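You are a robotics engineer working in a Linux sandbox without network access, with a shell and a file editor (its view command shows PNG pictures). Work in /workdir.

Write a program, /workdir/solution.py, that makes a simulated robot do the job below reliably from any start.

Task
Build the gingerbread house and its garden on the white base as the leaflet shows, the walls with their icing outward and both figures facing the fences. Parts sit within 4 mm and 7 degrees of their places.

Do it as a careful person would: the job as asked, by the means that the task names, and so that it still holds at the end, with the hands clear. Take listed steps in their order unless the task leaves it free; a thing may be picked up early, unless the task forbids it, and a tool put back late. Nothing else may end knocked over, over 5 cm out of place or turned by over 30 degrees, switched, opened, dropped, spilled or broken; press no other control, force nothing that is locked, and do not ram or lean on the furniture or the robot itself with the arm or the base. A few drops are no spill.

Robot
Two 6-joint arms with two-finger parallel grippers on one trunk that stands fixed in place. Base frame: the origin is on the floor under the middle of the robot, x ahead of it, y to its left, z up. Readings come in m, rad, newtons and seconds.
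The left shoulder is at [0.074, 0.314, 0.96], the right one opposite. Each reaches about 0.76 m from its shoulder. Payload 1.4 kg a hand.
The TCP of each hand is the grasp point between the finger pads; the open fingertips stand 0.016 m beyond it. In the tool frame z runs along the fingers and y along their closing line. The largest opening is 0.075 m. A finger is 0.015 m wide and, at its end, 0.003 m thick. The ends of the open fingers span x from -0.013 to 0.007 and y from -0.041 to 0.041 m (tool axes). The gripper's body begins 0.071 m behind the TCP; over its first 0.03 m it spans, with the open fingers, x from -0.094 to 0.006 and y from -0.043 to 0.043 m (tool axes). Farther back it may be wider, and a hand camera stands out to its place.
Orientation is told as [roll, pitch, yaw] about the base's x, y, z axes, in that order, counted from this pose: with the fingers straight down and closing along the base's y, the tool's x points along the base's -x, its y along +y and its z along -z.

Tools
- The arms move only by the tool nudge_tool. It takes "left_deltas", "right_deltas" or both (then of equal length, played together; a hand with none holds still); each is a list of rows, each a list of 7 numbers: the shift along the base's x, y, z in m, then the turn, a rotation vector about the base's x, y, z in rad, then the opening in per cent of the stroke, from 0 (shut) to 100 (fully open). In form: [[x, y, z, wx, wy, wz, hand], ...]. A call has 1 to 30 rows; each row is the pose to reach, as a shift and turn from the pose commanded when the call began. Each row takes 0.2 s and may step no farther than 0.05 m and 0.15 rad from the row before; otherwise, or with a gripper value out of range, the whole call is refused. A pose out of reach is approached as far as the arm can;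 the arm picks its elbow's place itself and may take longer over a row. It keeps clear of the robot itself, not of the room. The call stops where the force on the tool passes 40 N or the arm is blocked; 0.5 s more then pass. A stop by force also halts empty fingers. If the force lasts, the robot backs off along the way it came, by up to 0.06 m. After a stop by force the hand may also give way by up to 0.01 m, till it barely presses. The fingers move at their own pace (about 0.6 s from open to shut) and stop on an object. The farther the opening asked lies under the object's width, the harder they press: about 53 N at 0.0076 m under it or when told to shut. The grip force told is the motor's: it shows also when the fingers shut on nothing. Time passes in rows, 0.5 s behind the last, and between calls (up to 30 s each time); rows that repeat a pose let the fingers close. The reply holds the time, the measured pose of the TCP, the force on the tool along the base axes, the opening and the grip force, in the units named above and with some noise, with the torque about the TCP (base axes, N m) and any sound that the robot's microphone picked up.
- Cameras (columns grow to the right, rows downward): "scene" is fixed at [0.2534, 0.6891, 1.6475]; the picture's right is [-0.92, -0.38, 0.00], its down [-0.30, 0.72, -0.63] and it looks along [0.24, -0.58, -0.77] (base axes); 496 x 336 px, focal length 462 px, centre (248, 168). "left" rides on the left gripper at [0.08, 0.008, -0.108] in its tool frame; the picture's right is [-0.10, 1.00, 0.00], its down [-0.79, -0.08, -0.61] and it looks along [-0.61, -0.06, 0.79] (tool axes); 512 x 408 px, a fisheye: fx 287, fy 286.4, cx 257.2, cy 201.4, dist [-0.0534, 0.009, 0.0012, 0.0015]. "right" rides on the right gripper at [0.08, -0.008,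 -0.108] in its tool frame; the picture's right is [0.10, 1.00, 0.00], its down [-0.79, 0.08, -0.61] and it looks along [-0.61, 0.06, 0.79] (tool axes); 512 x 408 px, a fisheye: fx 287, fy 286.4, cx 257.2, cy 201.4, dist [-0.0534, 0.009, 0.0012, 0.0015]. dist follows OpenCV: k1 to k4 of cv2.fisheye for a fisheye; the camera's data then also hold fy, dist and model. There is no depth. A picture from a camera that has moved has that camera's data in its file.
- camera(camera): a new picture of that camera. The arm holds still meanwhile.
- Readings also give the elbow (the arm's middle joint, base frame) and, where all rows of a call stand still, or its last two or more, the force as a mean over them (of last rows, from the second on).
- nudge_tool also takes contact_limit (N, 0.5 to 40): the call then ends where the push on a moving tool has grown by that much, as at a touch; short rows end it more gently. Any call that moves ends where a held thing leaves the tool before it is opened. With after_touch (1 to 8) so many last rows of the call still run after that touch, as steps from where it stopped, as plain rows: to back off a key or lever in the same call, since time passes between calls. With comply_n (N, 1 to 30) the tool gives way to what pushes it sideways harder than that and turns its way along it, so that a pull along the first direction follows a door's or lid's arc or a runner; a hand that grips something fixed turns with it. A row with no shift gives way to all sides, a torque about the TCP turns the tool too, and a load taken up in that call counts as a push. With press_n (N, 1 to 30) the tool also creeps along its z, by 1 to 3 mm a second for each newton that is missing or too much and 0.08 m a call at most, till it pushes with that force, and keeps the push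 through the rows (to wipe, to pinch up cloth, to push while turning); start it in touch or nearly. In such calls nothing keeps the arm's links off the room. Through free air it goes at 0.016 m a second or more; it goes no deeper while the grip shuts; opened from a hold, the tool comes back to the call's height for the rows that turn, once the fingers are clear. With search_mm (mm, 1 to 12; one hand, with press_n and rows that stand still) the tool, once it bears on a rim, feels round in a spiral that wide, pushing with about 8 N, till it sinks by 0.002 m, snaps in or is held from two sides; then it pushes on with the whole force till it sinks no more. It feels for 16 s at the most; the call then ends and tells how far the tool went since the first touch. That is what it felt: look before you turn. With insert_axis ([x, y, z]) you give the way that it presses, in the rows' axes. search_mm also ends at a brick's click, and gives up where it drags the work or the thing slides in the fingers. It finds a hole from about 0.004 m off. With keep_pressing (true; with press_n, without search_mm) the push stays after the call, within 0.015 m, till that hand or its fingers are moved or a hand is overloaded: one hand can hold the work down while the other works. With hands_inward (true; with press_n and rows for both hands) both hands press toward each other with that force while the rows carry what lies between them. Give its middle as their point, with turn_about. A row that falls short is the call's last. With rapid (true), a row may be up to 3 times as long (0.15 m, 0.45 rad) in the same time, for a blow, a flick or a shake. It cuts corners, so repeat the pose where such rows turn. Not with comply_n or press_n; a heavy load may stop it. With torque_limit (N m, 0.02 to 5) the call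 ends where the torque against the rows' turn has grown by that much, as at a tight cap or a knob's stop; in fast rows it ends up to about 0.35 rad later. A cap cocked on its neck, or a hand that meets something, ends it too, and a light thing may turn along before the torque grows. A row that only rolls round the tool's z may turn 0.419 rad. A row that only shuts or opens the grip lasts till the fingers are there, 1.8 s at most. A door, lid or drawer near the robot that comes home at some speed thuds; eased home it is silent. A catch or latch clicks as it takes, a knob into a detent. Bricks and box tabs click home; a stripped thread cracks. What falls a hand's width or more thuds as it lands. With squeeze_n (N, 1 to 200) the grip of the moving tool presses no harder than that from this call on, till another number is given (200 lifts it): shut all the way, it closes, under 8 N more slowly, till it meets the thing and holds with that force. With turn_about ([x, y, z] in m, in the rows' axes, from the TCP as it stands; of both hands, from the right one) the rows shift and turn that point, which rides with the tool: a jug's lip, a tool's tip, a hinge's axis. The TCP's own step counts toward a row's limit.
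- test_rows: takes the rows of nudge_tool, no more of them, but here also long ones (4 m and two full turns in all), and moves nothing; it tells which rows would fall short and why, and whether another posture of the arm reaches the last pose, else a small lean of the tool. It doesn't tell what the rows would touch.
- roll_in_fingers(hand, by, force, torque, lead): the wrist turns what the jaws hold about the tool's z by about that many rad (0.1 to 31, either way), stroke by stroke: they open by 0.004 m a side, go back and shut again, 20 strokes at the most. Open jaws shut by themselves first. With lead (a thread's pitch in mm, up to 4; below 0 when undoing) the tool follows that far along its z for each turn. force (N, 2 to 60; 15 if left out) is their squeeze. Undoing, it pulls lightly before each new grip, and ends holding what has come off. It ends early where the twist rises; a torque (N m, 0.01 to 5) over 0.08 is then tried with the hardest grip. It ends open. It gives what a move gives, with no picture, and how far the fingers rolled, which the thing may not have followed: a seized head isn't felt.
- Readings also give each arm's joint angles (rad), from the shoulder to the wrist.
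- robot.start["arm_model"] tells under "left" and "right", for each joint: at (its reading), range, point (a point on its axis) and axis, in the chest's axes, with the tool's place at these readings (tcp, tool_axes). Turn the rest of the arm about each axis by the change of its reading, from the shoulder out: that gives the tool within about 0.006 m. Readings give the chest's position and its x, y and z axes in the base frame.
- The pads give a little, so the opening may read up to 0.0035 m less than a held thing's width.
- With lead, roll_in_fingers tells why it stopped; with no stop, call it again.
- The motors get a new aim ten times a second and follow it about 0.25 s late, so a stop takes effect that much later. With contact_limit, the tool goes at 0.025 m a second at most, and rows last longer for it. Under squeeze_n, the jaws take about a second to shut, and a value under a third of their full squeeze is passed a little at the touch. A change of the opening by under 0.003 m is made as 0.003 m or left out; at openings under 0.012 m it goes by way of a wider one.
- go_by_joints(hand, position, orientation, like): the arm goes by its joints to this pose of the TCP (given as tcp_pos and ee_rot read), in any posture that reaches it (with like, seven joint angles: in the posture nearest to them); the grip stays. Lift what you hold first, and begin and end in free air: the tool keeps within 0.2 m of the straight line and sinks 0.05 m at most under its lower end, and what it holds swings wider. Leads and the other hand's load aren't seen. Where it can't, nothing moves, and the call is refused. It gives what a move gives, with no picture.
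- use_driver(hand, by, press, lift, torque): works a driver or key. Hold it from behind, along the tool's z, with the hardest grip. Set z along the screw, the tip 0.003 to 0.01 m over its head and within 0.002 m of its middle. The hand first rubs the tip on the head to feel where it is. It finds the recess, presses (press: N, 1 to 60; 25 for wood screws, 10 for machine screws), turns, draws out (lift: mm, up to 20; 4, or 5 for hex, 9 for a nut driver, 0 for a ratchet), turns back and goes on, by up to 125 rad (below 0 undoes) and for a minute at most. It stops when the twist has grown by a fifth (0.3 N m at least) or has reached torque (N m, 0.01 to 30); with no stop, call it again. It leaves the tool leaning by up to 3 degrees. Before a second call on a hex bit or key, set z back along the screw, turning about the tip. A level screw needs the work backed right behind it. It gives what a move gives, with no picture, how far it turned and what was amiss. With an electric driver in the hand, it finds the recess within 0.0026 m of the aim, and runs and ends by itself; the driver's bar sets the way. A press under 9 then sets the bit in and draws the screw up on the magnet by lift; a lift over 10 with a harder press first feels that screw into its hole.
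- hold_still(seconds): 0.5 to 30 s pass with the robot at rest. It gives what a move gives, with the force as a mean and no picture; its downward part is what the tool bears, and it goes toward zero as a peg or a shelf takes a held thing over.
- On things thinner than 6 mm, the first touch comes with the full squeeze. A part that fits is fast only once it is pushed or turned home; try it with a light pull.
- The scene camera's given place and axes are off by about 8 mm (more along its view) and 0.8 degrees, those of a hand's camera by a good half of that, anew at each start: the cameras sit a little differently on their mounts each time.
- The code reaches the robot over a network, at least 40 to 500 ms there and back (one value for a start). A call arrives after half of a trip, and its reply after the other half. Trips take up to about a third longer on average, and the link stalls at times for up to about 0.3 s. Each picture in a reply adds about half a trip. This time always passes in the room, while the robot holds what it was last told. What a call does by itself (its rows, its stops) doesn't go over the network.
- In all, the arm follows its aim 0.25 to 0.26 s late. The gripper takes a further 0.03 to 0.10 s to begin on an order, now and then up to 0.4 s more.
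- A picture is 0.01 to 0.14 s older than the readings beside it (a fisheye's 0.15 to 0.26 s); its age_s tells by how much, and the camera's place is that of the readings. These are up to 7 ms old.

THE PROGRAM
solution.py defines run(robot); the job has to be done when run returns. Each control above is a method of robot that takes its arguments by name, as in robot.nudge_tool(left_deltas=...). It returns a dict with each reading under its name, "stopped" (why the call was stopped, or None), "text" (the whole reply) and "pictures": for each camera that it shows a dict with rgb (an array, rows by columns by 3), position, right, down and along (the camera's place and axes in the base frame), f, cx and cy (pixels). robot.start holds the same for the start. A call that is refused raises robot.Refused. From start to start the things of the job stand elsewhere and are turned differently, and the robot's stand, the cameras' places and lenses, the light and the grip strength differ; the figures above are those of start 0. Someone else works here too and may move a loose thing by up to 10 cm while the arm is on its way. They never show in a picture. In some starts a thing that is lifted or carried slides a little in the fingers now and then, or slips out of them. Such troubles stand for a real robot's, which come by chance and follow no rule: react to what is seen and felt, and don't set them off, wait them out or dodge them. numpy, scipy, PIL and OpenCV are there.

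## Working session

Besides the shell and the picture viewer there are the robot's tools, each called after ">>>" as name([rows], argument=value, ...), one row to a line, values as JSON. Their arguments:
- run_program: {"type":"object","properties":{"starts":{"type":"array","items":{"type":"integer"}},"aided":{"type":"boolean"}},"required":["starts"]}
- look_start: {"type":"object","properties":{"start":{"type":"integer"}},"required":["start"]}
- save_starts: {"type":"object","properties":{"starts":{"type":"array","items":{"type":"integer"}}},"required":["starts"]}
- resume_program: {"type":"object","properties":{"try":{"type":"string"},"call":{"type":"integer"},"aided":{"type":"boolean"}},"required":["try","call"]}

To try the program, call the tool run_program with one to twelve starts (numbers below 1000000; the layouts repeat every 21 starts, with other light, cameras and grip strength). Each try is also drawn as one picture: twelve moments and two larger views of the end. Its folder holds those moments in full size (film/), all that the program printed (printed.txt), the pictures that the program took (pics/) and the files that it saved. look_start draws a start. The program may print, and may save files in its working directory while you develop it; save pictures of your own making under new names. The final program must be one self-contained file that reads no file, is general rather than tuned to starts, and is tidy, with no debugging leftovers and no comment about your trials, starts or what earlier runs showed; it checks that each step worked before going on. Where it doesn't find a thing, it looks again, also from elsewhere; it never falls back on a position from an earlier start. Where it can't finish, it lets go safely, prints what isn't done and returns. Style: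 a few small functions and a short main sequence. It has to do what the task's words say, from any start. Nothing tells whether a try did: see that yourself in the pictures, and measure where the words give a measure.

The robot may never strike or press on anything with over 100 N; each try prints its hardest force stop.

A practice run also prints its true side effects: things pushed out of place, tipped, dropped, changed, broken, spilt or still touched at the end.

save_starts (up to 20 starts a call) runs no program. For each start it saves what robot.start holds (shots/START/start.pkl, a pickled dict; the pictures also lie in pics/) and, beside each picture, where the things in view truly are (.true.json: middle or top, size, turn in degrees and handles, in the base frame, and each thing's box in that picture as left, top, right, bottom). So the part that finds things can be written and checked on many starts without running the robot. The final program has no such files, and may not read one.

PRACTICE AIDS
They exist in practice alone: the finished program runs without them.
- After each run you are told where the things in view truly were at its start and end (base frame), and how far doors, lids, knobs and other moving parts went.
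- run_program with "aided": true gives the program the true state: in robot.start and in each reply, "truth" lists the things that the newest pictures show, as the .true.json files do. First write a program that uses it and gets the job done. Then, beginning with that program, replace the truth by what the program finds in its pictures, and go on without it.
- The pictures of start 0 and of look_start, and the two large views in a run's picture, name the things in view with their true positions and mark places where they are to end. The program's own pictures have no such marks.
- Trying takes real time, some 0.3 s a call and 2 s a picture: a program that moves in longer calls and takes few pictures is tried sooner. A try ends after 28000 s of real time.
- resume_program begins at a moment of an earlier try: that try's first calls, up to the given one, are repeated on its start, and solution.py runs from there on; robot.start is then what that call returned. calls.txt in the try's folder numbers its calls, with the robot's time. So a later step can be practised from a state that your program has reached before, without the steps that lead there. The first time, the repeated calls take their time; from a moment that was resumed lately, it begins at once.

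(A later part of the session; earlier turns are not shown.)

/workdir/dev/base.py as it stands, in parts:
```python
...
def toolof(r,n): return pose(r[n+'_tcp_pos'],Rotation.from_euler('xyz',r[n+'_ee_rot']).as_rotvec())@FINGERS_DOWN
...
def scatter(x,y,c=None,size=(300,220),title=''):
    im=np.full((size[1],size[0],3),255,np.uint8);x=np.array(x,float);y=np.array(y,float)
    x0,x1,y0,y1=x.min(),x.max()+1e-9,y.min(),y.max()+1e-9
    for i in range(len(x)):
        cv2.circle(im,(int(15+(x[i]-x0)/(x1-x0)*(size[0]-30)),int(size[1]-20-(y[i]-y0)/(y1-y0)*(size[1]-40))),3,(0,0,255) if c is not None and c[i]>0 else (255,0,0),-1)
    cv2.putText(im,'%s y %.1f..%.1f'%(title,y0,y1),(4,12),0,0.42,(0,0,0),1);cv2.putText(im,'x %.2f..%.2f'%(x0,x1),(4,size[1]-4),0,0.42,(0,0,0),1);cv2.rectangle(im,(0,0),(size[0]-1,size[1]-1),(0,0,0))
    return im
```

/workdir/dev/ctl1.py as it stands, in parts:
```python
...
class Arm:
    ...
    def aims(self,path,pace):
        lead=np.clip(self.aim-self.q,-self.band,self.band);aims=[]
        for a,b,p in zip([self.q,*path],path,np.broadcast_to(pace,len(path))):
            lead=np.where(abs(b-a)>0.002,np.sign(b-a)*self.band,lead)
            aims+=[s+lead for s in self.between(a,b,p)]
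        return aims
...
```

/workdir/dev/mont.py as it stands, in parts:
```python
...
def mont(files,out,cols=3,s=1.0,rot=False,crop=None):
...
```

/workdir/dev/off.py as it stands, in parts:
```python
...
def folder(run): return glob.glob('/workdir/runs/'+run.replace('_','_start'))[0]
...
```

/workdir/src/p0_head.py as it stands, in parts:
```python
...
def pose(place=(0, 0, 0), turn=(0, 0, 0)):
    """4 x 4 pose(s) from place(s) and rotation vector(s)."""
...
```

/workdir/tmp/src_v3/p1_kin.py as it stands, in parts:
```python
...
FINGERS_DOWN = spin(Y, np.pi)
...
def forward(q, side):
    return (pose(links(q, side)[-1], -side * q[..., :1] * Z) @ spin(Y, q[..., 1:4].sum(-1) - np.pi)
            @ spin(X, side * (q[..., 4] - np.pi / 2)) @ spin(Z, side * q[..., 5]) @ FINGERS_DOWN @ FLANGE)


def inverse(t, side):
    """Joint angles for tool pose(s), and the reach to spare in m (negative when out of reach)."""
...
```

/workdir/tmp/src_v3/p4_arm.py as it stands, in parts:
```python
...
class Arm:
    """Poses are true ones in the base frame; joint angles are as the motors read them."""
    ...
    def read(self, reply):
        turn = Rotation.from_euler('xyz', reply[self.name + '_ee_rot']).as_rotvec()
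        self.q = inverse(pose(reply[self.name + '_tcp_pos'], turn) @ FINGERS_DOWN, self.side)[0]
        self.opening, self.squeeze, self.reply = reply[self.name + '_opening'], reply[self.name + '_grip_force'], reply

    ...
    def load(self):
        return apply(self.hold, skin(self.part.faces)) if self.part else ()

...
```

```bash
cd /workdir; cat > dev/aims.py <<'E'
exec(open('/workdir/dev/off.py').read())
def chain(run):
    SH,LOG=pickle.load(open(folder(run)+'/log.pkl','rb'));sent={};last={};out=[]
    for n,kw,r in LOG:
        s='left' if 'left_deltas' in kw else 'right';side=1 if s=='left' else -1
        R=np.array(kw[s+'_deltas']);q=inverse(toolof(r,s),side)[0]
        if s not in sent:
            sent[s]=None
        if sent[s] is None:
            # the first two calls start from the start pose; recover it from the park goal
            goal=inverse(pose((0.24,0.5*side,0.99))@FINGERS_DOWN,side)[0]+Arm.DROOP;T=forward(goal,side);sent[s]=T;last[s]=q;continue
        T=pose(turn=R[:,3:6])@sent[s];T[:,:3,3]=sent[s][:3,3]+R[:,:3];A=inverse(T,side)[0]
        out.append((n,s,last[s],A,q,r));last[s]=q
        sent[s]=forward(q,side) if r['stopped'] or 'out of reach' in r['text'] else T[-1]
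    return out
if __name__=='__main__' and len(sys.argv)>3:
    for n,s,q0,A,q,r in chain(sys.argv[1]):
        if int(sys.argv[2])<=n<=int(sys.argv[3]):
            print(n,s[0],'q-aim',(q-A[-1])*1e3,'t %.1f'%r['clock'])
            for j in(1,2,3): print('    ',j,'%.0f |'%((q0[j]-A[-1,j])*1e3),((A[:,j]-A[-1,j])*1e3).round().astype(int),'| %.0f'%((q[j]-A[-1,j])*1e3))
E
python3 dev/aims.py 039_226 118 121; python3 dev/aims.py 039_219 371 374
```

```text
118 l q-aim [ -3.1   0.6 -10.2   4.7  -5.2   0.1] t 310.9
     1 -41 | [-17  -7   2   8  14  14  14   0] | 1
     2 31 | [ 25   2  -6 -12 -17 -17 -17   0] | -10
     3 18 | [29  5 -1 -5 -9 -9 -9  0] | 5
119 l q-aim [ -0.8  -6.2  23.6 -12.4  -5.3  -3.9] t 313.1
     1 -2 | [-46  -6   3   9  15  15  15   0] | -6
     2 -15 | [ 41   4  -4  -9 -14 -14 -14   0] | 24
     3 7 | [ 31   3  -3  -7 -11 -11 -11   0] | -12
120 l q-aim [ -3.2   3.1 -23.   12.9  -4.7   1.1] t 315.3
     1 -11 | [-48  -4   6  12  18  18  18   0] | 3
     2 28 | [ 10   2  -6 -12 -17 -17 -17   0] | -23
     3 -17 | [28  6  0 -4 -8 -8 -8  0] | 13
121 l q-aim [-1.1 -6.2  3.7 -7.3 -2.6  0.2] t 317.5
     1 6 | [-47  -5   4  10  16  16  16   0] | -6
     2 -27 | [ 41   4  -4  -9 -14 -14 -14   0] | 4
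     3 17 | [ 31   3  -3  -7 -11 -11 -11   0] | -7
371 r q-aim [ -1.   16.6 -50.   30.2  -2.9  -3.4] t 1068.1
     1 -53 | [-75 -37 -25 -12  -6   0   6  13  13  13   0] | 17
     2 68 | [92 66 49 31 22 14  5 -4 -4 -4  0] | -50
     3 -6 | [-26 -15 -10  -6  -3  -1   1   4   4   4   0] | 30
372 r q-aim [ -1.5  24.5 -56.1  29.6 -10.3  -4.2] t 1071.4
     1 21 | [-36 -72 -39 -27 -15  -8  -2   4  10  10  10   0] | 25
     2 -54 | [24 92 66 49 31 22 14  5 -4 -4 -4  0] | -56
     3 33 | [ -5 -26 -15 -10  -6  -3  -1   1   4   4   4   0] | 30
373 r q-aim [ -0.1  20.9 -47.1  24.9 -11.3  -4.9] t 1074.6
     1 29 | [-32 -70 -42 -29 -17 -11  -5   2   8   8   8   0] | 21
     2 -56 | [23 92 66 49 31 22 14  5 -4 -4 -4  0] | -47
     3 30 | [ -6 -26 -15 -10  -6  -3  -1   1   4   4   4   0] | 25
374 r q-aim [  0.6  13.8 -38.2  18.1  -0.5  -1.8] t 1077.9
     1 21 | [-35 -68 -43 -31 -19 -12  -6   0   6   6   6   0] | 14
     2 -47 | [27 92 66 49 31 22 14  5 -4 -4 -4  0] | -38
     3 25 | [ -9 -26 -15 -10  -6  -3  -1   1   4   4   4   0] | 18
```

```bash
cd /workdir; cat > tmp/f6.py <<'E'
import sys;A_=sys.argv[1:];sys.argv=sys.argv[:1]
exec(open('/workdir/dev/aims.py').read())
run,arm,a,b=A_[0],A_[1],int(A_[2]),int(A_[3])
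for n,s,q0,A,q,r in chain(run):
    if s[0]==arm and a<=n<=b and len(A)>1:
        side=1 if s=='left' else -1;T,C=forward(q,side),forward(A[-1],side)
        print(n,len(A),'q3 %.2f'%q[2],(q-A[-1])*1e3,'dx',(T-C)[:3,3]*1e3,'J',(np.array(r[s+'_joint angles'])[[0,1,3]]-q[:3])*1e3,(r['stopped'] or '')[:20], 'OOR' if 'out of reach' in r['text'] else '')
E
python3 tmp/f6.py 039_219 r 280 400
```

```text
292 30 q3 0.81 [  2.3   8.2 -34.1  29.7   2.2  -0.7] dx [-0.2  1.3  4.1] J [-0.5  1.4 -2.6]  
293 4 q3 0.81 [ -0.1  24.4 -35.1  30.   -4.1  -7.2] dx [-0.7 -0.1 -5.3] J [-0.5  1.  -0.1]  
295 13 q3 0.74 [ -1.8  11.4 -29.   18.8  -8.2  -5.5] dx [1.  1.  1.7] J [-0.4 -1.2  1.5]  
296 11 q3 0.63 [ -2.   17.1 -45.9  33.5 -10.9  -7. ] dx [0.6 1.1 2.7] J [ 1.  0. -0.]  
297 12 q3 0.65 [ -3.4  16.8 -35.6  24.1  -8.3  -4.2] dx [ 1.3 -0.1  0. ] J [-0.4 -0.3  0.3]  
298 12 q3 0.65 [ -0.2  14.1 -39.8  26.4  -6.6  -2.4] dx [0.5 1.8 3. ] J [-0.7  2.8 -7.9]  
299 12 q3 0.66 [  0.   20.2 -35.9  18.5  -8.8  -5.4] dx [ 0.2  2.1 -1.2] J [ 0.3 -0.9 -1.2]  
300 7 q3 0.69 [ -1.7  26.6 -27.3  10.3  -7.5   1.4] dx [ 0.2  0.4 -7.5] J [-0.  -0.7 -0.8]  
302 8 q3 0.52 [ -0.9  30.  -63.5  45.2  -7.5  -4.7] dx [-0.4  0.4 -0.3] J [-0.9 -2.4  5.1]  
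303 22 q3 1.18 [ 0.5 -2.5  3.2  9.3 -1.2  1.1] dx [-2.7 -0.2 -1. ] J [ 1.   0.6 -2.2]  
308 5 q3 1.17 [ 0.7 -2.7  2.7  5.6 -6.2 -6.8] dx [-1.9  0.6 -0.2] J [-0.5 -1.3  0.8]  
309 11 q3 1.30 [ 0.2 -2.5 -2.1 10.6 -5.7  2.3] dx [-1.7  0.7  0.8] J [-1.4  0.1 -1.7]  
310 30 q3 1.31 [ -2.8  -8.8  11.   -7.2 -19.8  -6.9] dx [-0.9  1.1  1.4] J [ 0.9  0.7 -1.8]  
311 7 q3 1.31 [-0.6 -3.   4.4 -1.  -8.2  0.9] dx [-0.9  0.8  0. ] J [-0.2 -0.1 -0.5]  
314 27 q3 1.30 [-0.2  3.1  1.2  5.1 -7.1 -1.4] dx [-2.   0.5 -2.8] J [-0.4  1.6 -1.6]  
315 9 q3 1.30 [ -2.8   3.2  -0.8   7.6 -12.2  -4.9] dx [-1.7 -0.3 -2.4] J [ 0.3  1.5 -0.6]  
316 30 q3 1.32 [ -5.3  -8.4  13.8 -13.8 -21.6 -14.6] dx [-0.1 -0.2  1. ] J [ 1.1 -1.8  0.8]  
317 7 q3 1.32 [ 0.3 -3.3  8.6 -4.  -7.7 -5.1] dx [-1.6  0.7 -0.9] J [0.  0.1 1.5]  
320 9 q3 1.35 [-2.3 -4.9 -3.3 11.7 -7.5 -4.4] dx [-0.7 -0.5  2.3] J [-1.2  0.4 -1. ]  
323 16 q3 1.35 [-0.8 12.5 -6.3 10.8 -2.  -6.6] dx [-1.7 -1.  -6.1] J [ 0.3 -0.   0.7]  
324 5 q3 1.35 [ -3.7   1.3  -2.2  11.9 -11.7  -4.5] dx [-1.6 -1.  -1.7] J [ 0.3  0.1 -0.4]  
327 6 q3 1.37 [ -3.1   4.   -1.7   7.9 -10.5  -5. ] dx [-1.4 -0.8 -2.9] J [ 0.8 -0.7  1.1]  
329 8 q3 1.50 [ -0.7  14.2  -3.7 -10.5  -3.   -2.3] dx [ 1.7  0.7 -4.9] J [ 0.7 -1.1  0.2]  
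332 26 q3 1.67 [ 1.9  2.6 -3.7 -4.7 -4.3 -5.4] dx [ 2.4 -0.7 -0.1] J [1.3 0.2 0.5]  
344 30 q3 2.13 [ -3.   -3.1 -12.2   2.6  -4.2  -7.1] dx [3.1 2.  5.4] J [ 0.  -0.5 -1.5]  
345 2 q3 2.13 [-2.5  9.  -8.  -7.9  5.6 -5. ] dx [ 3.3  0.3 -0.1] J [ 0.3 -0.9 -1.7]  
367 30 q3 0.90 [  3.4  -2.7 -11.4   1.8   7.5   6.5] dx [1.2 2.4 5.4] J [-0.  -2.2  3.7]  
368 5 q3 0.84 [ -0.5  17.9 -36.9  24.   -7.1  -6.8] dx [1.  1.7 0.2] J [ 0.7  0.9 -0.5]  
370 11 q3 0.73 [ -4.8   8.9 -19.8  16.8  -9.1  -7.9] dx [ 1.4 -1.2  0.1] J [-0.2 -1.2  2.8]  
371 11 q3 0.61 [ -1.   16.6 -50.   30.2  -2.9  -3.4] dx [2.2 1.7 4.8] J [-0.   2.1 -3.4]  
372 12 q3 0.61 [ -1.5  24.5 -56.1  29.6 -10.3  -4.2] dx [1.8 2.5 2.4] J [ 0.8  1.5 -3.1]  
373 12 q3 0.62 [ -0.1  20.9 -47.1  24.9 -11.3  -4.9] dx [0.6 2.9 1.8] J [-0.7 -2.5  6.9]  
374 12 q3 0.63 [  0.6  13.8 -38.2  18.1  -0.5  -1.8] dx [1.8 2.3 3.6] J [-0.7  1.6 -2.1]  
375 8 q3 0.68 [  0.   28.6 -42.5  29.2  -2.9  -3.2] dx [-0.3  0.3 -5.5] J [-0.5  1.1  1. ]  
377 8 q3 0.56 [ -0.3  22.  -27.2  20.7  -6.   -2.6] dx [-1.3 -0.2 -6. ] J [-0.1  1.2 -0.1]  
378 20 q3 0.98 [ 0.1 16.6 -9.3  7.9 -9.4 -0.3] dx [-1.   1.3 -7.3] J [-0.4 -0.4 -0.5]  
382 7 q3 1.09 [ -4.9  22.   -9.1  11.4 -15.9  -3.2] dx [ -0.9  -1.  -11.2] J [-0.5 -0.5 -0.6]  
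383 11 q3 1.22 [ -2.7  -7.1   3.5   5.3 -14.9  -2.3] dx [-1.3  0.2  1.9] J [-0.3  0.6 -2.7]  
384 30 q3 0.95 [ -4.2 -14.2  19.8 -16.8 -22.1 -14.8] dx [0.1 0.5 2.2] J [ 1.1  2.2 -2.7]  
385 7 q3 0.92 [-2.8 -5.2  6.3 -3.2 -8.1  1. ] dx [ 0.1 -0.4  0.7] J [-0.6 -0.5 -1.5]  
388 27 q3 1.25 [ -0.8  20.7  -3.9  10.8 -10.   -2. ] dx [ -3.4  -0.5 -12.3] J [-0.4  0.1  0.2]  
389 10 q3 1.25 [ -1.7   4.4  -6.8  19.4 -11.1   0.2] dx [-2.4 -0.3 -2.9] J [0.6 1.4 0.1]  
390 30 q3 1.00 [ -3.8 -13.6  16.2 -13.9 -20.7  -9.5] dx [0.2 0.8 2.8] J [ 1.1 -1.6  0.6]  
391 7 q3 0.98 [ 1.2 -2.1 10.3 -3.4 -4.4 -3.5] dx [-1.9  0.3 -2.3] J [-0.2  0.6 -1.6]  
394 9 q3 1.01 [ -3.5  -7.1  -0.3   6.8 -12.6  -4.3] dx [-0.  -0.4  2.9] J [ 0.7  1.8 -4. ]  
397 24 q3 1.03 [ -1.2  -2.5  10.4 -10.1  -6.   -2.3] dx [-0.3 -0.1 -1.3] J [ 0.6 -0.9  3.1]  
398 6 q3 1.04 [-2.  -2.5 -4.  10.7 -7.9 -9. ] dx [-0.5 -0.7  1.3] J [ 0.8 -0.8 -0.1]  
```

```bash
cd /workdir; cat > tmp/f7.py <<'E'
import sys;sys.argv=sys.argv[:1]
exec(open('/workdir/dev/aims.py').read())
ims=[]
for run in('039_219','039_215','039_224','039_226'):
  C=chain(run)
  for arm in 'lr':
    D=[]
    for n,s,q0,A,q,r in C:
        if s[0]==arm and 3<len(A)<30 and abs(A[-2]-A[-3]).max()<1e-6:
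            side=1 if s=='left' else -1
            D.append((A[-1,2],(inverse(forward(A[-1],side),side)[1]-inverse(forward(q,side),side)[1])*1e3,A[-2,2]-A[-1,2],(q-A[-1])[2]*1e3,n))
    D=np.array(D);D=D[D[:,0]<1.7];D=np.vstack([D,[.45,-4,0,-70,0],[1.7,4,0,40,0]])
    ims.append(scatter(D[:,0],np.clip(D[:,1],-4,4),D[:,2],title=run+arm+' radial'))
    ims.append(scatter(D[:,0],np.clip(D[:,3],-70,40),D[:,2],title='q3 err'))
mont(ims,'tmp/a.png',4)
E
python3 tmp/f7.py
```

```text
(no output)
```

View /workdir/tmp/a.png

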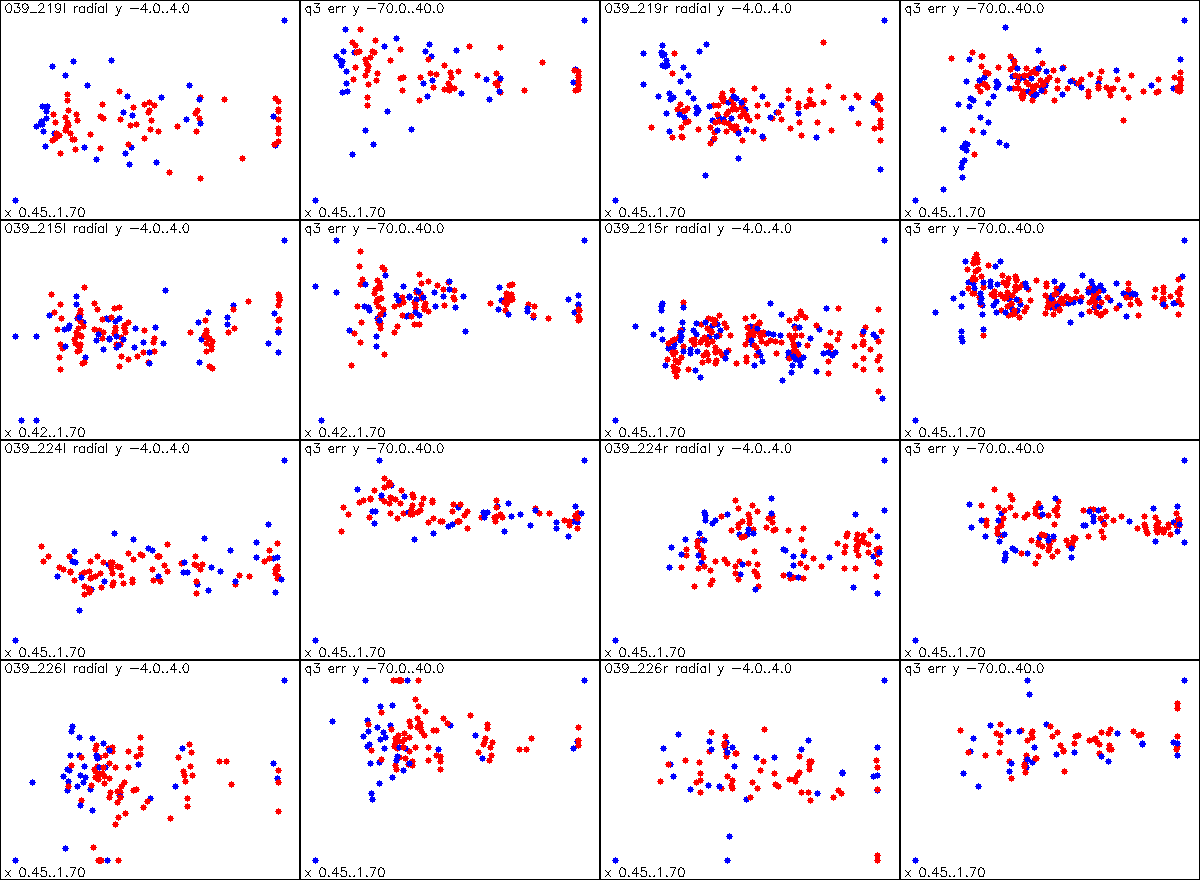

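```bash
cd /workdir; wc -l src/*.py; cat src/p0_head.py src/p1_kin.py src/p4_arm.py
```

```text
   83 src/p0_head.py
   42 src/p1_kin.py
  149 src/p2_model.py
  300 src/p3_vision.py
  172 src/p4_arm.py
   79 src/p5_room.py
  176 src/p6a_scene.py
   73 src/p6b_find.py
  167 src/p7_plan.py
  251 src/p8_skills.py
  111 src/p9_main.py
 1603 total
"""Builds the gingerbread house and its garden as the leaflet shows."""
import collections
import contextlib
import functools
import itertools
import re

import cv2
import numpy as np
from scipy.ndimage import gaussian_filter1d
from scipy.optimize import least_squares
from scipy.spatial.transform import Rotation

MM = 0.001
DEG = np.pi / 180
X, Y, Z = np.eye(3)


class Trouble(Exception):
    """A step did not work out."""


class Lost(Trouble):
    """A part is not where it was thought to be."""

    def __init__(self, part):
        super().__init__(f'the {part.name} is lost')
        self.part = part


# ---------------------------------------------------------------- poses

def pose(place=(0, 0, 0), turn=(0, 0, 0)):
    """4 x 4 pose(s) from place(s) and rotation vector(s)."""
    place, turn = np.broadcast_arrays(np.asarray(place, float), np.asarray(turn, float))
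    out = np.zeros(place.shape[:-1] + (4, 4))
    out[..., :3, :3] = Rotation.from_rotvec(turn.reshape(-1, 3).copy()).as_matrix().reshape(out.shape[:-2] + (3, 3))
    out[..., :3, 3] = place
    out[..., 3, 3] = 1
    return out


def spin(axis, angle):
    return pose(turn=np.multiply.outer(angle, axis))


def inv(t):
    out = np.zeros_like(t)
    out[..., :3, :3] = np.swapaxes(t[..., :3, :3], -1, -2)
    out[..., :3, 3] = -np.einsum('...ji,...j->...i', t[..., :3, :3], t[..., :3, 3])
    out[..., 3, 3] = 1
    return out


def apply(t, points):
    return np.asarray(points) @ np.swapaxes(t[..., :3, :3], -1, -2) + t[..., None, :3, 3]


def at(t, point):
    return t[..., :3, :3] @ np.asarray(point, float) + t[..., :3, 3]


def rotvec(t):
    return Rotation.from_matrix(t[..., :3, :3]).as_rotvec()


def unit(v):
    return v / (np.linalg.norm(v, axis=-1, keepdims=True) + 1e-12)


def blend(a, b, share):
    """Poses on the straight way from pose a to pose b."""
    share = np.asarray(share, float)[..., None]
    out = pose(turn=share * rotvec(b @ inv(a))) @ a
    out[..., :3, 3] = a[:3, 3] + share * (b[:3, 3] - a[:3, 3])
    return out


def gap(a, b):
    """Distance and angle between two poses."""
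    d = inv(a) @ b
    return np.linalg.norm(d[:3, 3]), np.linalg.norm(rotvec(d))


# ---------------------------------------------------------------- the arms' kinematics

UPPER_ARM, FOREARM, WRIST, ELBOW_ZERO = 0.264, 0.25224, 0.074, 0.24017
FLANGE = pose((0.044, 0, 0.1663))
FINGERS_DOWN = spin(Y, np.pi)
JOINT_MIN = np.array([-2.58, -1.53, 0.4, -1.535, 0.15, -2.059])
JOINT_MAX = np.array([3.01, 2.05, 3.05, 1.535, 2.99, 2.059])


def shoulder(side):
    return np.array([0.06, 0.3 * side, 0.96])


def links(q, side):
    """Shoulder, elbow, first wrist joint and wrist centre; side is 1 for the left arm, -1 for the right."""
    out = np.stack([np.cos(q[..., 0]), -side * np.sin(q[..., 0]), 0 * q[..., 0]], -1)
    points = [shoulder(side) + 0.02 * out]
    for length, lean in ((UPPER_ARM, q[..., 1]), (FOREARM, q[..., 1] + q[..., 2] - ELBOW_ZERO), (WRIST, q[..., 1:4].sum(-1))):
        points.append(points[-1] + length * (np.sin(lean)[..., None] * out + np.cos(lean)[..., None] * Z))
    return points


def forward(q, side):
    return (pose(links(q, side)[-1], -side * q[..., :1] * Z) @ spin(Y, q[..., 1:4].sum(-1) - np.pi)
            @ spin(X, side * (q[..., 4] - np.pi / 2)) @ spin(Z, side * q[..., 5]) @ FINGERS_DOWN @ FLANGE)


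def inverse(t, side):
    """Joint angles for tool pose(s), and the reach to spare in m (negative when out of reach)."""
    wrist = t @ inv(FLANGE) @ FINGERS_DOWN
    v = wrist[..., :3, 3] - shoulder(side)
    heading = np.arctan2(v[..., 1], v[..., 0])
    m = spin(Z, -heading) @ wrist
    lean = np.arctan2(m[..., 0, 2], m[..., 2, 2]) + np.pi
    r = np.hypot(v[..., 0], v[..., 1]) - 0.02 - WRIST * np.sin(lean)
    h = v[..., 2] - WRIST * np.cos(lean)
    bend = np.arccos(np.clip((r * r + h * h - UPPER_ARM ** 2 - FOREARM ** 2) / (2 * UPPER_ARM * FOREARM), -1, 1))
    lift = np.arctan2(r, h) - np.arctan2(FOREARM * np.sin(bend), UPPER_ARM + FOREARM * np.cos(bend))
    q = np.stack([-side * heading, lift, bend + ELBOW_ZERO, lean - lift - bend - ELBOW_ZERO,
                  np.pi / 2 - side * np.arcsin(np.clip(m[..., 1, 2], -1, 1)), side * np.arctan2(m[..., 1, 0], m[..., 1, 1])], -1)
    return q, UPPER_ARM + FOREARM - np.hypot(r, h)


# ---------------------------------------------------------------- an arm: its calibration, its hand and its motion

STROKE, PAD = 75 * MM, 8 * MM
FINGER_SKINS, HAND_SKIN = [skin(faces) for faces in FINGERS], skin(PALM + CAMERA, 11 * MM)


class Arm:
    """Poses are true ones in the base frame; joint angles are as the motors read them."""
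    DOUBT = np.array([16, 16, 8, 15, 15, 25] + [10, 15, 20, 40, 20, 20] + [5, 5] + [4, 4, 5, 7, 7, 7]) * 1e-3
    FRICTION, DROOP = np.array([[5, 15, 10, 9, 9.5, 8], [0, -3.5, -6, 0, 0, 0]]) * 1e-3

    def __init__(self, robot, name):
        self.robot, self.name, self.side = robot, name, 1 if name == 'left' else -1
        self.errors, self.doubt, self.slop = np.zeros(len(self.DOUBT)), np.diag(self.DOUBT), pose()
        self.read(robot.start)
        self.sent, self.aim, self.grip = forward(self.q, self.side), self.q, self.opening
        self.mount = inv(self.sent) @ View(robot.start['pictures'][name]).pose
        self.friction, self.droop = self.FRICTION, self.DROOP
        self.part, self.hold, self.share = None, None, 1

    def read(self, reply):
        turn = Rotation.from_euler('xyz', reply[self.name + '_ee_rot']).as_rotvec()
        self.q = inverse(pose(reply[self.name + '_tcp_pos'], turn) @ FINGERS_DOWN, self.side)[0]
        self.opening, self.squeeze, self.reply = reply[self.name + '_opening'], reply[self.name + '_grip_force'], reply

    # The errors are: the arm's footing (6), joint offsets (6), sag of shoulder and wrist (2), the camera's seat (6).
    # The slop is what they left unexplained at the last look.

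    @staticmethod
    def offsets(q, errors):
        sag = errors[..., 12:14] * np.sin(np.stack([q[..., 1], q[..., 1:4].sum(-1)], -1))
        return errors[..., 6:12] + sag @ np.eye(6)[[1, 3]]

    def tool_at(self, q, errors=None):
        errors = self.errors if errors is None else errors
        return self.slop @ twist(errors[..., :6]) @ forward(q + self.offsets(q, errors), self.side)

    def camera_at(self, q, errors=None):
        errors = self.errors if errors is None else errors
        return self.tool_at(q, errors) @ self.mount @ pose(errors[..., 14:17], errors[..., 17:])

    @property
    def tool(self):
        return self.tool_at(self.q)

    def joints(self, tools):
        """Joint angles for tool pose(s), and the leeway in m (a radian of joint travel counts as 0.15 m)."""
        q, spare = inverse(inv(self.slop @ twist(self.errors[:6])) @ tools, self.side)
        q = q - self.offsets(q, self.errors)
        travel = np.minimum(np.delete(q - JOINT_MIN, 2, -1).min(-1), (JOINT_MAX - q).min(-1))
        return q, np.minimum(spare - 4 * MM, 0.15 * (travel - 0.03))

    def nearest(self, tool):
        """Joint angles for a tool pose; if it is out of reach, those that miss it least at the pads or the held part's foot."""
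        q, bounds = self.joints(tool)[0], (JOINT_MIN + 0.017, JOINT_MAX - 0.017)
        if (q == np.clip(q, *bounds)).all():
            return q
        points = apply(self.hold, self.part.foot) if self.part else [Z * PAD]

        def miss(angles):
            tried = self.tool_at(angles)
            return np.r_[(apply(tried, points) - apply(tool, points)).ravel() / len(points) ** 0.5, 0.02 * rotvec(tried @ inv(tool))] / MM

        return least_squares(miss, np.clip(q, *bounds), bounds=bounds, max_nfev=25).x

    def hand(self, tool=None):
        tool = self.tool if tool is None else tool
        return [Body('hand', PALM, tool)] + [Body('hand', faces, tool @ pose(Y * side * self.opening / 2)) for faces, side in zip(FINGERS, (1, -1))]

    def limb(self):
        """Cubes that stand for the forearm, the wrist and the camera."""
        return [Body('arm', CAMERA, self.tool)] + [Body('arm', CUBE, pose(centre)) for centre in self.spheres(self.q)]

    def load(self):
        return apply(self.hold, skin(self.part.faces)) if self.part else ()

    def view(self):
        view = View(self.robot.camera(camera=self.name)['pictures'][self.name])
        self.q, self.slop = inverse(view.pose @ inv(self.mount), self.side)[0], pose()
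        view.pose, view.masks = self.camera_at(self.q), self.hand()
        return view

    def freedom(self, view, riders):
        """How the doubt about the errors would move the view and what rides with the hand."""
        tried = self.errors + self.doubt.T * 1e-3
        moves = [motion_of(place(self.q, tried) @ inv(place(self.q))).T * 1e3 for place in (self.camera_at, self.tool_at)]
        return {view: moves[0], **dict.fromkeys(riders, moves[1])}

    def learn(self, view, unknowns, cover):
        self.errors = self.errors + self.doubt @ unknowns
        self.slop = view.pose @ inv(self.camera_at(self.q))
        self.doubt = np.linalg.cholesky(self.doubt @ cover @ self.doubt.T + np.diag(self.DOUBT * 0.004) ** 2)

    def spheres(self, q):
        """Centres of 4 cm spheres that cover the forearm and the wrist."""
        _, elbow, first, wrist = links(q + self.offsets(q, self.errors), self.side)
        motor = unit(np.cross(np.cross(Z, wrist - shoulder(self.side)), first - wrist))
        centres = [elbow + (first - elbow) * share for share in (0.2, 0.4, 0.6, 0.8, 1)] + [(first + wrist) / 2, wrist, wrist + 0.06 * motor]
        return apply(twist(self.errors[:6]), np.stack(centres, -2))

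    def between(self, a, b, pace):
        distance, angle = gap(forward(a, self.side), forward(b, self.side))
        count = int(max(distance / 0.04, angle / 0.13, abs(b - a).max() / 0.15) / pace) + 1
        return list(np.linspace(a, b, count + 1)[1:])

    def send(self, aims, opening=None, **options):
        """Gives the motors these aims in turn. A light grip is at times told as lost, so the squeeze decides about that."""
        aims = np.clip(aims, JOINT_MIN - [0, 0, 0.1, 0, 0, 0], JOINT_MAX)
        aims = np.array([step for a, b in zip([self.aim, *aims], aims) for step in self.between(a, b, 1)])
        self.grip = self.grip if opening is None else np.clip(opening, 0, STROKE)
        tools = forward(aims[:30], self.side)
        rows = np.c_[tools[:, :3, 3] - self.sent[:3, 3], rotvec(tools @ inv(self.sent)), np.full(len(tools), min(100, 100 * self.grip / STROKE))]
        reply = self.robot.nudge_tool(**{self.name + '_deltas': rows.tolist()}, **options)
        self.read(reply)
        self.sent, self.aim, rest = tools[-1], aims[:30][-1], aims[30:]
        if reply['stopped'] or 'out of reach' in reply['text']:
            self.sent, self.aim = forward(self.q, self.side), self.q
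        if reply['stopped']:
            row = re.search(r'row (\d+).*left the tool', reply['stopped'] or '')
            if not row:
                raise Trouble(f'the {self.name} arm was stopped: {reply["stopped"]}')
            rest = aims[int(row[1]) - 1:]
        if self.part and self.squeeze < 1.2:
            raise Lost(self.part)
        if len(rest):
            self.send(rest, **options)

    def follow(self, path, pace=0.7, **options):
        """Goes through joint angles, aiming ahead of each joint by its friction; at rest that lead is taken back."""
        lead, aims = np.clip(self.aim - self.droop - self.q, -self.friction, self.friction), []
        for a, b, speed in zip([self.q, *path], path, np.broadcast_to(pace, len(path))):
            lead = np.where(abs(b - a) > 0.002, np.sign(b - a) * self.friction, lead)
            aims += [step + self.droop + lead for step in self.between(a, b, speed)]
        self.send(aims + [aims[-1], aims[-1], path[-1] + self.droop], **options)

    def glide(self, tools, pace, **options):
        """Goes through tool poses along straight lines."""
        path = []
        for a, b in zip([self.tool, *tools], tools):
            distance, angle = gap(a, b)
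            path += map(self.nearest, blend(a, b, np.linspace(0, 1, int(max(distance, 0.15 * angle) / (10 * MM)) + 2)[1:]))
        self.follow(path, pace, **options)

    def approach(self, start, end):
        """Comes slowly to the end pose with all joints under way, and learns their friction and droop from what they miss by."""
        first, last = self.nearest(start), self.nearest(end)
        way = np.where(last - first > -0.004, 1, -1)
        first = last - way * np.maximum(abs(last - first), 0.02)
        self.follow([first, last + 0.4 * (first - last), last], (0.5, 0.15, 0.07))
        miss = np.clip(last - self.q, -0.008, 0.008)
        self.friction = np.clip(self.friction + 0.3 * miss * way, 0.4 * self.FRICTION, 1.8 * self.FRICTION)
        self.droop = np.clip(self.droop + 0.55 * miss, self.DROOP - 0.012, self.DROOP + 0.012)

    def jaws(self, opening):
        self.send([self.aim], opening)

    def pinch(self, width):
        """Closes lightly on a part and tells whether the jaws hold it.

        Counted from shut, the jaws stop at whole millimetres, under 12 mm at even ones. Asked for a little more than such a stop,
        they go there gently; asked for a little less, they snap at the part and crush it.
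        """
        before, t0 = self.opening, self.reply['clock']
        self.jaws(2 * MM * np.floor((width - 0.5 * MM) / (2 * MM)) + (0.5 if width < 13 * MM else 0.3) * MM)
        note('pinch %.1f > %.1f mm %.1f N %.1f s' % (before / MM, self.opening / MM, self.squeeze, self.reply['clock'] - t0))
        return self.squeeze > 2

    def let_go(self, opening):
        self.part = None
        self.send([self.q + self.droop], opening)
```

```bash
cd /workdir; cat src/p8_skills.py
```

```text
# ---------------------------------------------------------------- picking up and putting down

HOVER = 5 * MM
NUDGES = [(0, 0), (0, 0), (2, 0), (-2, 0), (0, 2), (0, -2)]


def sway(part, seat, scale=1, rise=0.7):
    """How a part may have moved where it rests."""
    if seat.depth:
        return loose([part], part.pose, np.array([1, 1.5, rise]) * scale, np.array([rise / 1.5, 3, 0.6]) * scale)
    return loose([part], pose(part.middle), np.array([2, 2, 1]) * scale, np.array([1, 1, 2]) * scale)


def check_hold(scene, arms):
    """Looks at the kit and at how the part sits in the first arm's hand; where that fits worse than before, it may have slid or swung."""
    arm, part, views = arms[0], arms[0].part, scene.look(*arms)
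    pads, expected = arm.tool @ pose(Z * PAD), part.pose
    down = unit(pads[:3, 1] * pads[2, 1] - Z) * MM
    # A held roof shows a little narrower along the grip's line.
    squashed = np.eye(4) - 0.006 * arm.squeeze * (part.name == 'roof') * np.pad(np.outer(arm.hold[1, :3], arm.hold[1, :3]), (0, 1))

    def fitted(start, scale, reaches):
        part.pose, freedom = start @ squashed, loose([part], pads, np.array([2, 0.7, 2]) * scale, np.array([0.6, 3, 0.6]) * scale)
        if part.name == 'roof':
            freedom = {part: np.c_[freedom[part], loose([part], start, 0, Z * 2 * scale)[part]]}
        return scene.refine(views, part, freedom, reaches), part.pose @ np.linalg.inv(squashed)

    share, place = fitted(expected, 1, (10, 4))
    tag = '%.2f' % share
    if share < max(0.45, arm.share - 0.12):
        other = leaders([fitted(expected, 4, (36, 14, 4))] + [fitted(pose(down * slide) @ expected, 1, (16, 8, 4)) for slide in (-7, 7, 14, 21)])[0]
        tag += ' %.2f' % other[0]
        if other[0] > share + 0.1:
            share, place = leaders([other, fitted(other[1], 1, (10, 4))])[0]
    part.pose = place if share > 0.3 else expected
    arm.hold, arm.share = inv(arm.tool) @ part.pose, share
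    note('hold %s %.1f N' % (tag, arm.squeeze), arm.grip0 @ arm.hold, arm.part)


def close_in(arm, cage):
    """Brings the open fingers along their length to a pose."""
    arm.glide([cage @ BACK, cage @ pose(-Z * 12 * MM)], 0.3)
    for _ in range(4):
        arm.approach(cage @ pose(-Z * 12 * MM), cage)
        note('cage', inv(cage) @ arm.tool)
        if gap(arm.tool @ pose(Z * PAD), cage @ pose(Z * PAD))[0] < 2 * MM:
            return


def pick(scene, leg):
    part, arm, stance, seat = leg.part, leg.arm, leg.source, leg.part.seat
    scene.ready(arm, seat.pose @ stance.cage, stance.opening)
    share = scene.refine(scene.look(arm), part, sway(part, seat))
    note('rest %.2f' % share, inv(seat.pose) @ part.pose, part)
    if share < 0.3 and not seat.depth:
        raise Lost(part)
    close_in(arm, part.pose @ stance.cage)
    if stance.lean:
        arm.glide([seat.pose @ stance.slant @ leg.grip], 0.15)
    if not arm.pinch(leg.width):
        arm.jaws(stance.opening)
        arm.glide([part.pose @ stance.cage, part.pose @ stance.cage @ BACK], 0.2)
        raise Lost(part)
    off = inv((seat.pose if stance.lean else part.pose) @ stance.slant @ leg.grip) @ arm.tool
    arm.part, arm.hold, part.seat = part, inv(leg.grip @ pose(off[:3, 3] * (1, 0, 1), rotvec(off) * Y)), None
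    arm.grip0, arm.share = leg.grip, 1
    arm.glide([seat.pose @ place @ inv(seat.pose) @ arm.tool for place in seat.way[::-1]], 0.25 if len(seat.way) == 1 else 0.12)
    note('lifted %.1f mm %.1f N' % (arm.opening / MM, arm.squeeze))


class Fitting:
    """Putting the part in an arm's hand on a seat, with the other arm watching."""

    def __init__(self, scene, arm, stance):
        self.scene, self.arm, self.part, self.stance, self.seat = scene, arm, arm.part, stance, stance.seat
        scene.travel(arm, arm.nearest(self.tool(self.seat.way[0])))
        self.arms = scene.watch(arm, self.part, [self.tool(place) for place in self.seat.way + [pose(), self.seat.above(min(self.seat.depth, 0.04))]])
        check_hold(scene, self.arms)
        self.stance = stances(arm, scene.room(), self.part, self.seat)[0]
        say('  stance %.1f > %.1f lean %s' % (stance.cost, self.stance.cost, self.stance.lean and round(self.stance.lean / DEG)))
        if self.stance.cost > stance.cost + 6:
            raise Trouble(f'the {self.part.name} has shifted in the fingers')
        self.rest, self.misses = sunk(self.seat, self.stance.lean), 0

    def tool(self, place):
        return self.seat.pose @ place @ spin(Y, self.stance.lean) @ inv(self.arm.hold)

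    def place(self):
        return inv(self.seat.pose) @ self.arm.tool @ self.arm.hold @ spin(Y, -self.stance.lean)

    def offsets(self, aim=pose()):
        ends = self.part.foot if self.seat.depth else self.part.points
        return apply(self.place(), ends) - apply(aim, ends)

    def lower(self, height, *strokes):
        """Brings the part straight to a height over its seat, and there makes strokes of so many mm along the seat's x and y."""
        start = pose(Z * (height - (self.offsets() @ self.seat.up).mean())) @ self.arm.tool
        self.arm.glide([start] + [pose(self.seat.pose[:3, :2] @ stroke * MM) @ start for stroke in strokes], 0.08)

    def in_line(self, aim, slack):
        if self.seat.depth:
            return (abs(self.offsets(aim)).max(0)[:2] < np.array([1.3, 1.7]) * MM * slack).all()
        return np.linalg.norm(self.offsets(aim), axis=1).max() < 2.2 * MM * slack

    def hover(self, attempt):
        """Comes to just over the seat, after misses a little to one side; tells whether the part is seen to be in line."""
        way, aim = self.seat.way, spot(*NUDGES[self.misses % len(NUDGES)]) @ self.seat.above(self.seat.depth + HOVER)
        if len(way) > 1:
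            self.arm.glide([self.tool(place) for place in (way[-2::-1][:-1] if attempt else way[:1])], 0.2)
            self.arm.approach(self.tool(pose(Z * 15 * MM) @ way[1]), self.tool(way[1]))
            self.arm.glide([self.tool(place) for place in way[2:] + [aim]], 0.12)
        else:
            for higher in (HOVER * (not attempt), 0, 0):
                self.arm.approach(self.tool(way[0]), self.tool(self.seat.above(higher) @ aim))
                if not higher and self.in_line(aim, 1):
                    break
        check_hold(self.scene, self.arms)
        note('hover', self.place())
        return self.in_line(aim, 1 + attempt / 6)

    def sink(self, catch):
        """Lowers the part past a height where it may catch. Dragged over the slot under a light push, its foot drops in."""
        side = np.sign(self.stance.lean or -self.offsets()[:, 0].mean())
        toe_in = [(10 * side, 0)] if abs(self.stance.lean) > 8 * DEG else []
        for strokes in (toe_in, [(9 * side, 0), (-9 * side, 0)], [(0, 5), (0, -5)]):
            if strokes:
                self.lower(catch - 3 * MM, *strokes, (0, 0))
            self.lower(max(self.rest - 3 * MM, catch - 8 * MM))
            check_hold(self.scene, self.arms)
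            note('down', self.place())
            x, _, z = self.offsets().T
            if z.max() < catch - 4 * MM or z.max() < self.rest + 2 * MM and abs(x.mean()) < 1.8 * MM:
                return True
        self.misses += 1
        return False

    def release(self):
        """Lets go; the open fingers push a leaning plate upright, so that it slides home."""
        self.lower(self.rest - 0.5 * MM * (not self.seat.depth))
        note('home', self.place())
        self.arm.let_go(self.stance.opening)
        self.part.seat, self.part.pose = self.seat, self.seat.pose
        if self.stance.lean:
            self.arm.glide([self.seat.pose @ self.stance.cage], 0.12)
            self.arm.jaws(self.stance.opening - 12 * MM)
            self.arm.jaws(self.stance.opening)
        self.arm.glide([self.arm.tool @ BACK], 0.3)


def misfit(part, seat):
    """How far a part lies from a seat, as a share of what is allowed; it can't lie deeper than the seat."""
    shift = part.middle - at(seat.pose @ inv(part.pose), part.middle)
    return max(np.linalg.norm(np.maximum(shift, (-1, -1, 0))) / (4 * MM), gap(part.pose, seat.pose)[1] / (7 * DEG))


def verify(scene, part, views):
    """Checks that a part sits on its seat, in doubt from two more sides; if it doesn't, its seat becomes the place where it is."""
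    seat = part.seat
    for scale, reaches in ((1.5, (10, 4)), (4, (24, 10, 4))):
        part.pose = seat.pose
        share = scene.refine(views or scene.inspect(part.middle, part), part, sway(part, seat, scale, 2), reaches)
        note('placed %.2f off %.2f' % (share, misfit(part, seat)), inv(seat.pose) @ part.pose, part)
        if share > 0.35 and misfit(part, seat) < 0.75:
            return
        views = None
    if share < 0.35:
        raise Lost(part)
    place = seat.place if seat.depth else inv(seat.support.pose) @ part.pose
    part.seat = Seat(seat.support, place, seat.depth / MM, seat.width / MM, seat.way if seat.depth else ())


def put(scene, arm, stance):
    fitting = Fitting(scene, arm, stance)
    part, seat = fitting.part, fitting.seat
    if not any(fitting.hover(attempt) and all(map(fitting.sink, seat.catches)) for attempt in range(10)):
        arm.glide([fitting.tool(place) for place in seat.way[::-1]], 0.12)
        raise Trouble(f'the {part.name} does not go into its place')
    fitting.release()
    verify(scene, part, scene.look(*fitting.arms))


def haul(arm, way, distance):
    """Draws what the hand grips along a way, step by step, till it has come far enough or jams; tells how far it came."""
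    start, pulled, most = arm.tool, 0, 60 * MM
    for _ in range(16):
        # The arm gives under the load, so the readings tell of 5 mm more than the load has come.
        gone = (arm.tool - start)[:3, 3] @ way - 5 * MM
        note('pull %.1f %.1f %s' % (gone / MM, pulled / MM, arm.reply[arm.name + '_wrist_force']), inv(start) @ arm.tool)
        if gone > distance - 1.5 * MM or pulled - gone > most:
            break
        most = min(most, pulled - gone + 7 * MM) if gone > 10 * MM else most
        pulled += min(0.8 * (distance - gone), 12 * MM)
        arm.send(arm.joints(blend(arm.tool_at(arm.aim - arm.droop), pose(way * pulled) @ start, np.linspace(0.2, 1, 5)))[0] + arm.droop)
    return max(gone, 0)


def pull_base(scene, distance):
    """Draws the base nearer by the ledge between a fence's slot and its edge."""
    base, room, inward = scene.base, scene.room(scene.base), -scene.board.pose[:3, 0]
    holds = np.array([tool_on((-105.5, y, BASE_TOP), yaw, tilt) for y in (30, -30) for yaw in (0, 180) for tilt in range(-20, 21, 5)])
    options, opening = [], 28 * MM
    for arm in scene.arms:
        q, leeway = arm.joints(np.array([base.pose @ holds, base.pose @ holds @ BACK, pose(inward * distance) @ base.pose @ holds]))
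        clear = room.clearance(arm_points(arm, q, 21 * MM)).min(0)
        options += [(min(a, 20 * MM) + min(b, 6 * MM) - 0.1 * (1 + hold[2, 2]), arm, hold) for a, b, hold in zip(leeway.min(0), clear, holds) if min(a, b) > 0]
    if not options:
        raise Trouble('the base is out of reach')
    _, arm, hold = leaders(options)[0]
    scene.ready(arm, base.pose @ hold, opening)
    for shift in (0, 0, 2.5, -2.5, 0):
        scene.look(arm)
        close_in(arm, base.pose @ spot(shift, 0, 13) @ hold)
        arm.glide([pose(-Z * 14 * MM) @ arm.tool], 0.08)
        note('ledge', inv(base.pose @ hold) @ arm.tool)
        if (arm.tool - base.pose @ hold)[2, 3] < 3 * MM:
            break
    if arm.pinch(14 * MM):
        base.pose = pose(inward * haul(arm, inward, distance)) @ base.pose
    arm.send([arm.q + arm.droop])
    arm.let_go(21 * MM)
    arm.glide([arm.tool @ BACK], 0.2)
    scene.look(arm, reaches=(40, 14, 4), slid=6)
    scene.look(arm)
    note('base', inv(scene.board.pose) @ base.pose)


def rake(scene, part):
    """Draws a part that lies out of reach nearer, with the shut fingers hooked over its top."""
    arm, room, others = scene.arms[int(part.middle[1] < 0)], scene.room(), scene.room(part)
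    points, inward = apply(part.pose, skin(part.faces)), unit((shoulder(arm.side) - part.middle) * (1, 1, 0))
    ways = [at(spin(Z, turn * DEG), inward) for turn in (0, 15, -15, 30, -30)]
    way = min(ways, key=lambda way: (others.height(points + way * 40 * MM, 4 * MM) > BOARD_HEIGHT + 5 * MM).sum())
    top, heading = points[points[:, 2] > points[:, 2].max() - 4 * MM].mean(0), np.degrees(np.arctan2(way[1], way[0]))
    for tilt, behind, yaw in itertools.product(range(30, 64, 3), np.arange(16, 49, 4) * MM, (0, 180)):
        start = pose(top - way * behind - Z * 10 * MM, np.cross(Z, way) * tilt * DEG) @ tool_on((0, 0, 7), heading + yaw, 0)
        path = [pose(Z * 14 * MM) @ start, start, pose(way * 60 * MM) @ start]
        q, leeway = arm.joints(np.array(path))
        hands = arm_points(arm, q, 0)
        if leeway.min() > 0 and min(room.clearance(hands[1]), others.clearance(hands[2])) > 2 * MM:
            break
    else:
        raise Trouble(f'the {part.name} is out of reach')
    say('rake', tilt, behind / MM, yaw, way, q[1] * 10, leeway / MM)
    scene.ready(arm, path[0], 0)
    scene.look(arm)
    close_in(arm, path[0])
    arm.glide(path + [pose(Z * 30 * MM) @ path[-1]], 0.12)
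    part.pose = pose(way * 40 * MM) @ part.pose
    find(scene, part)
```

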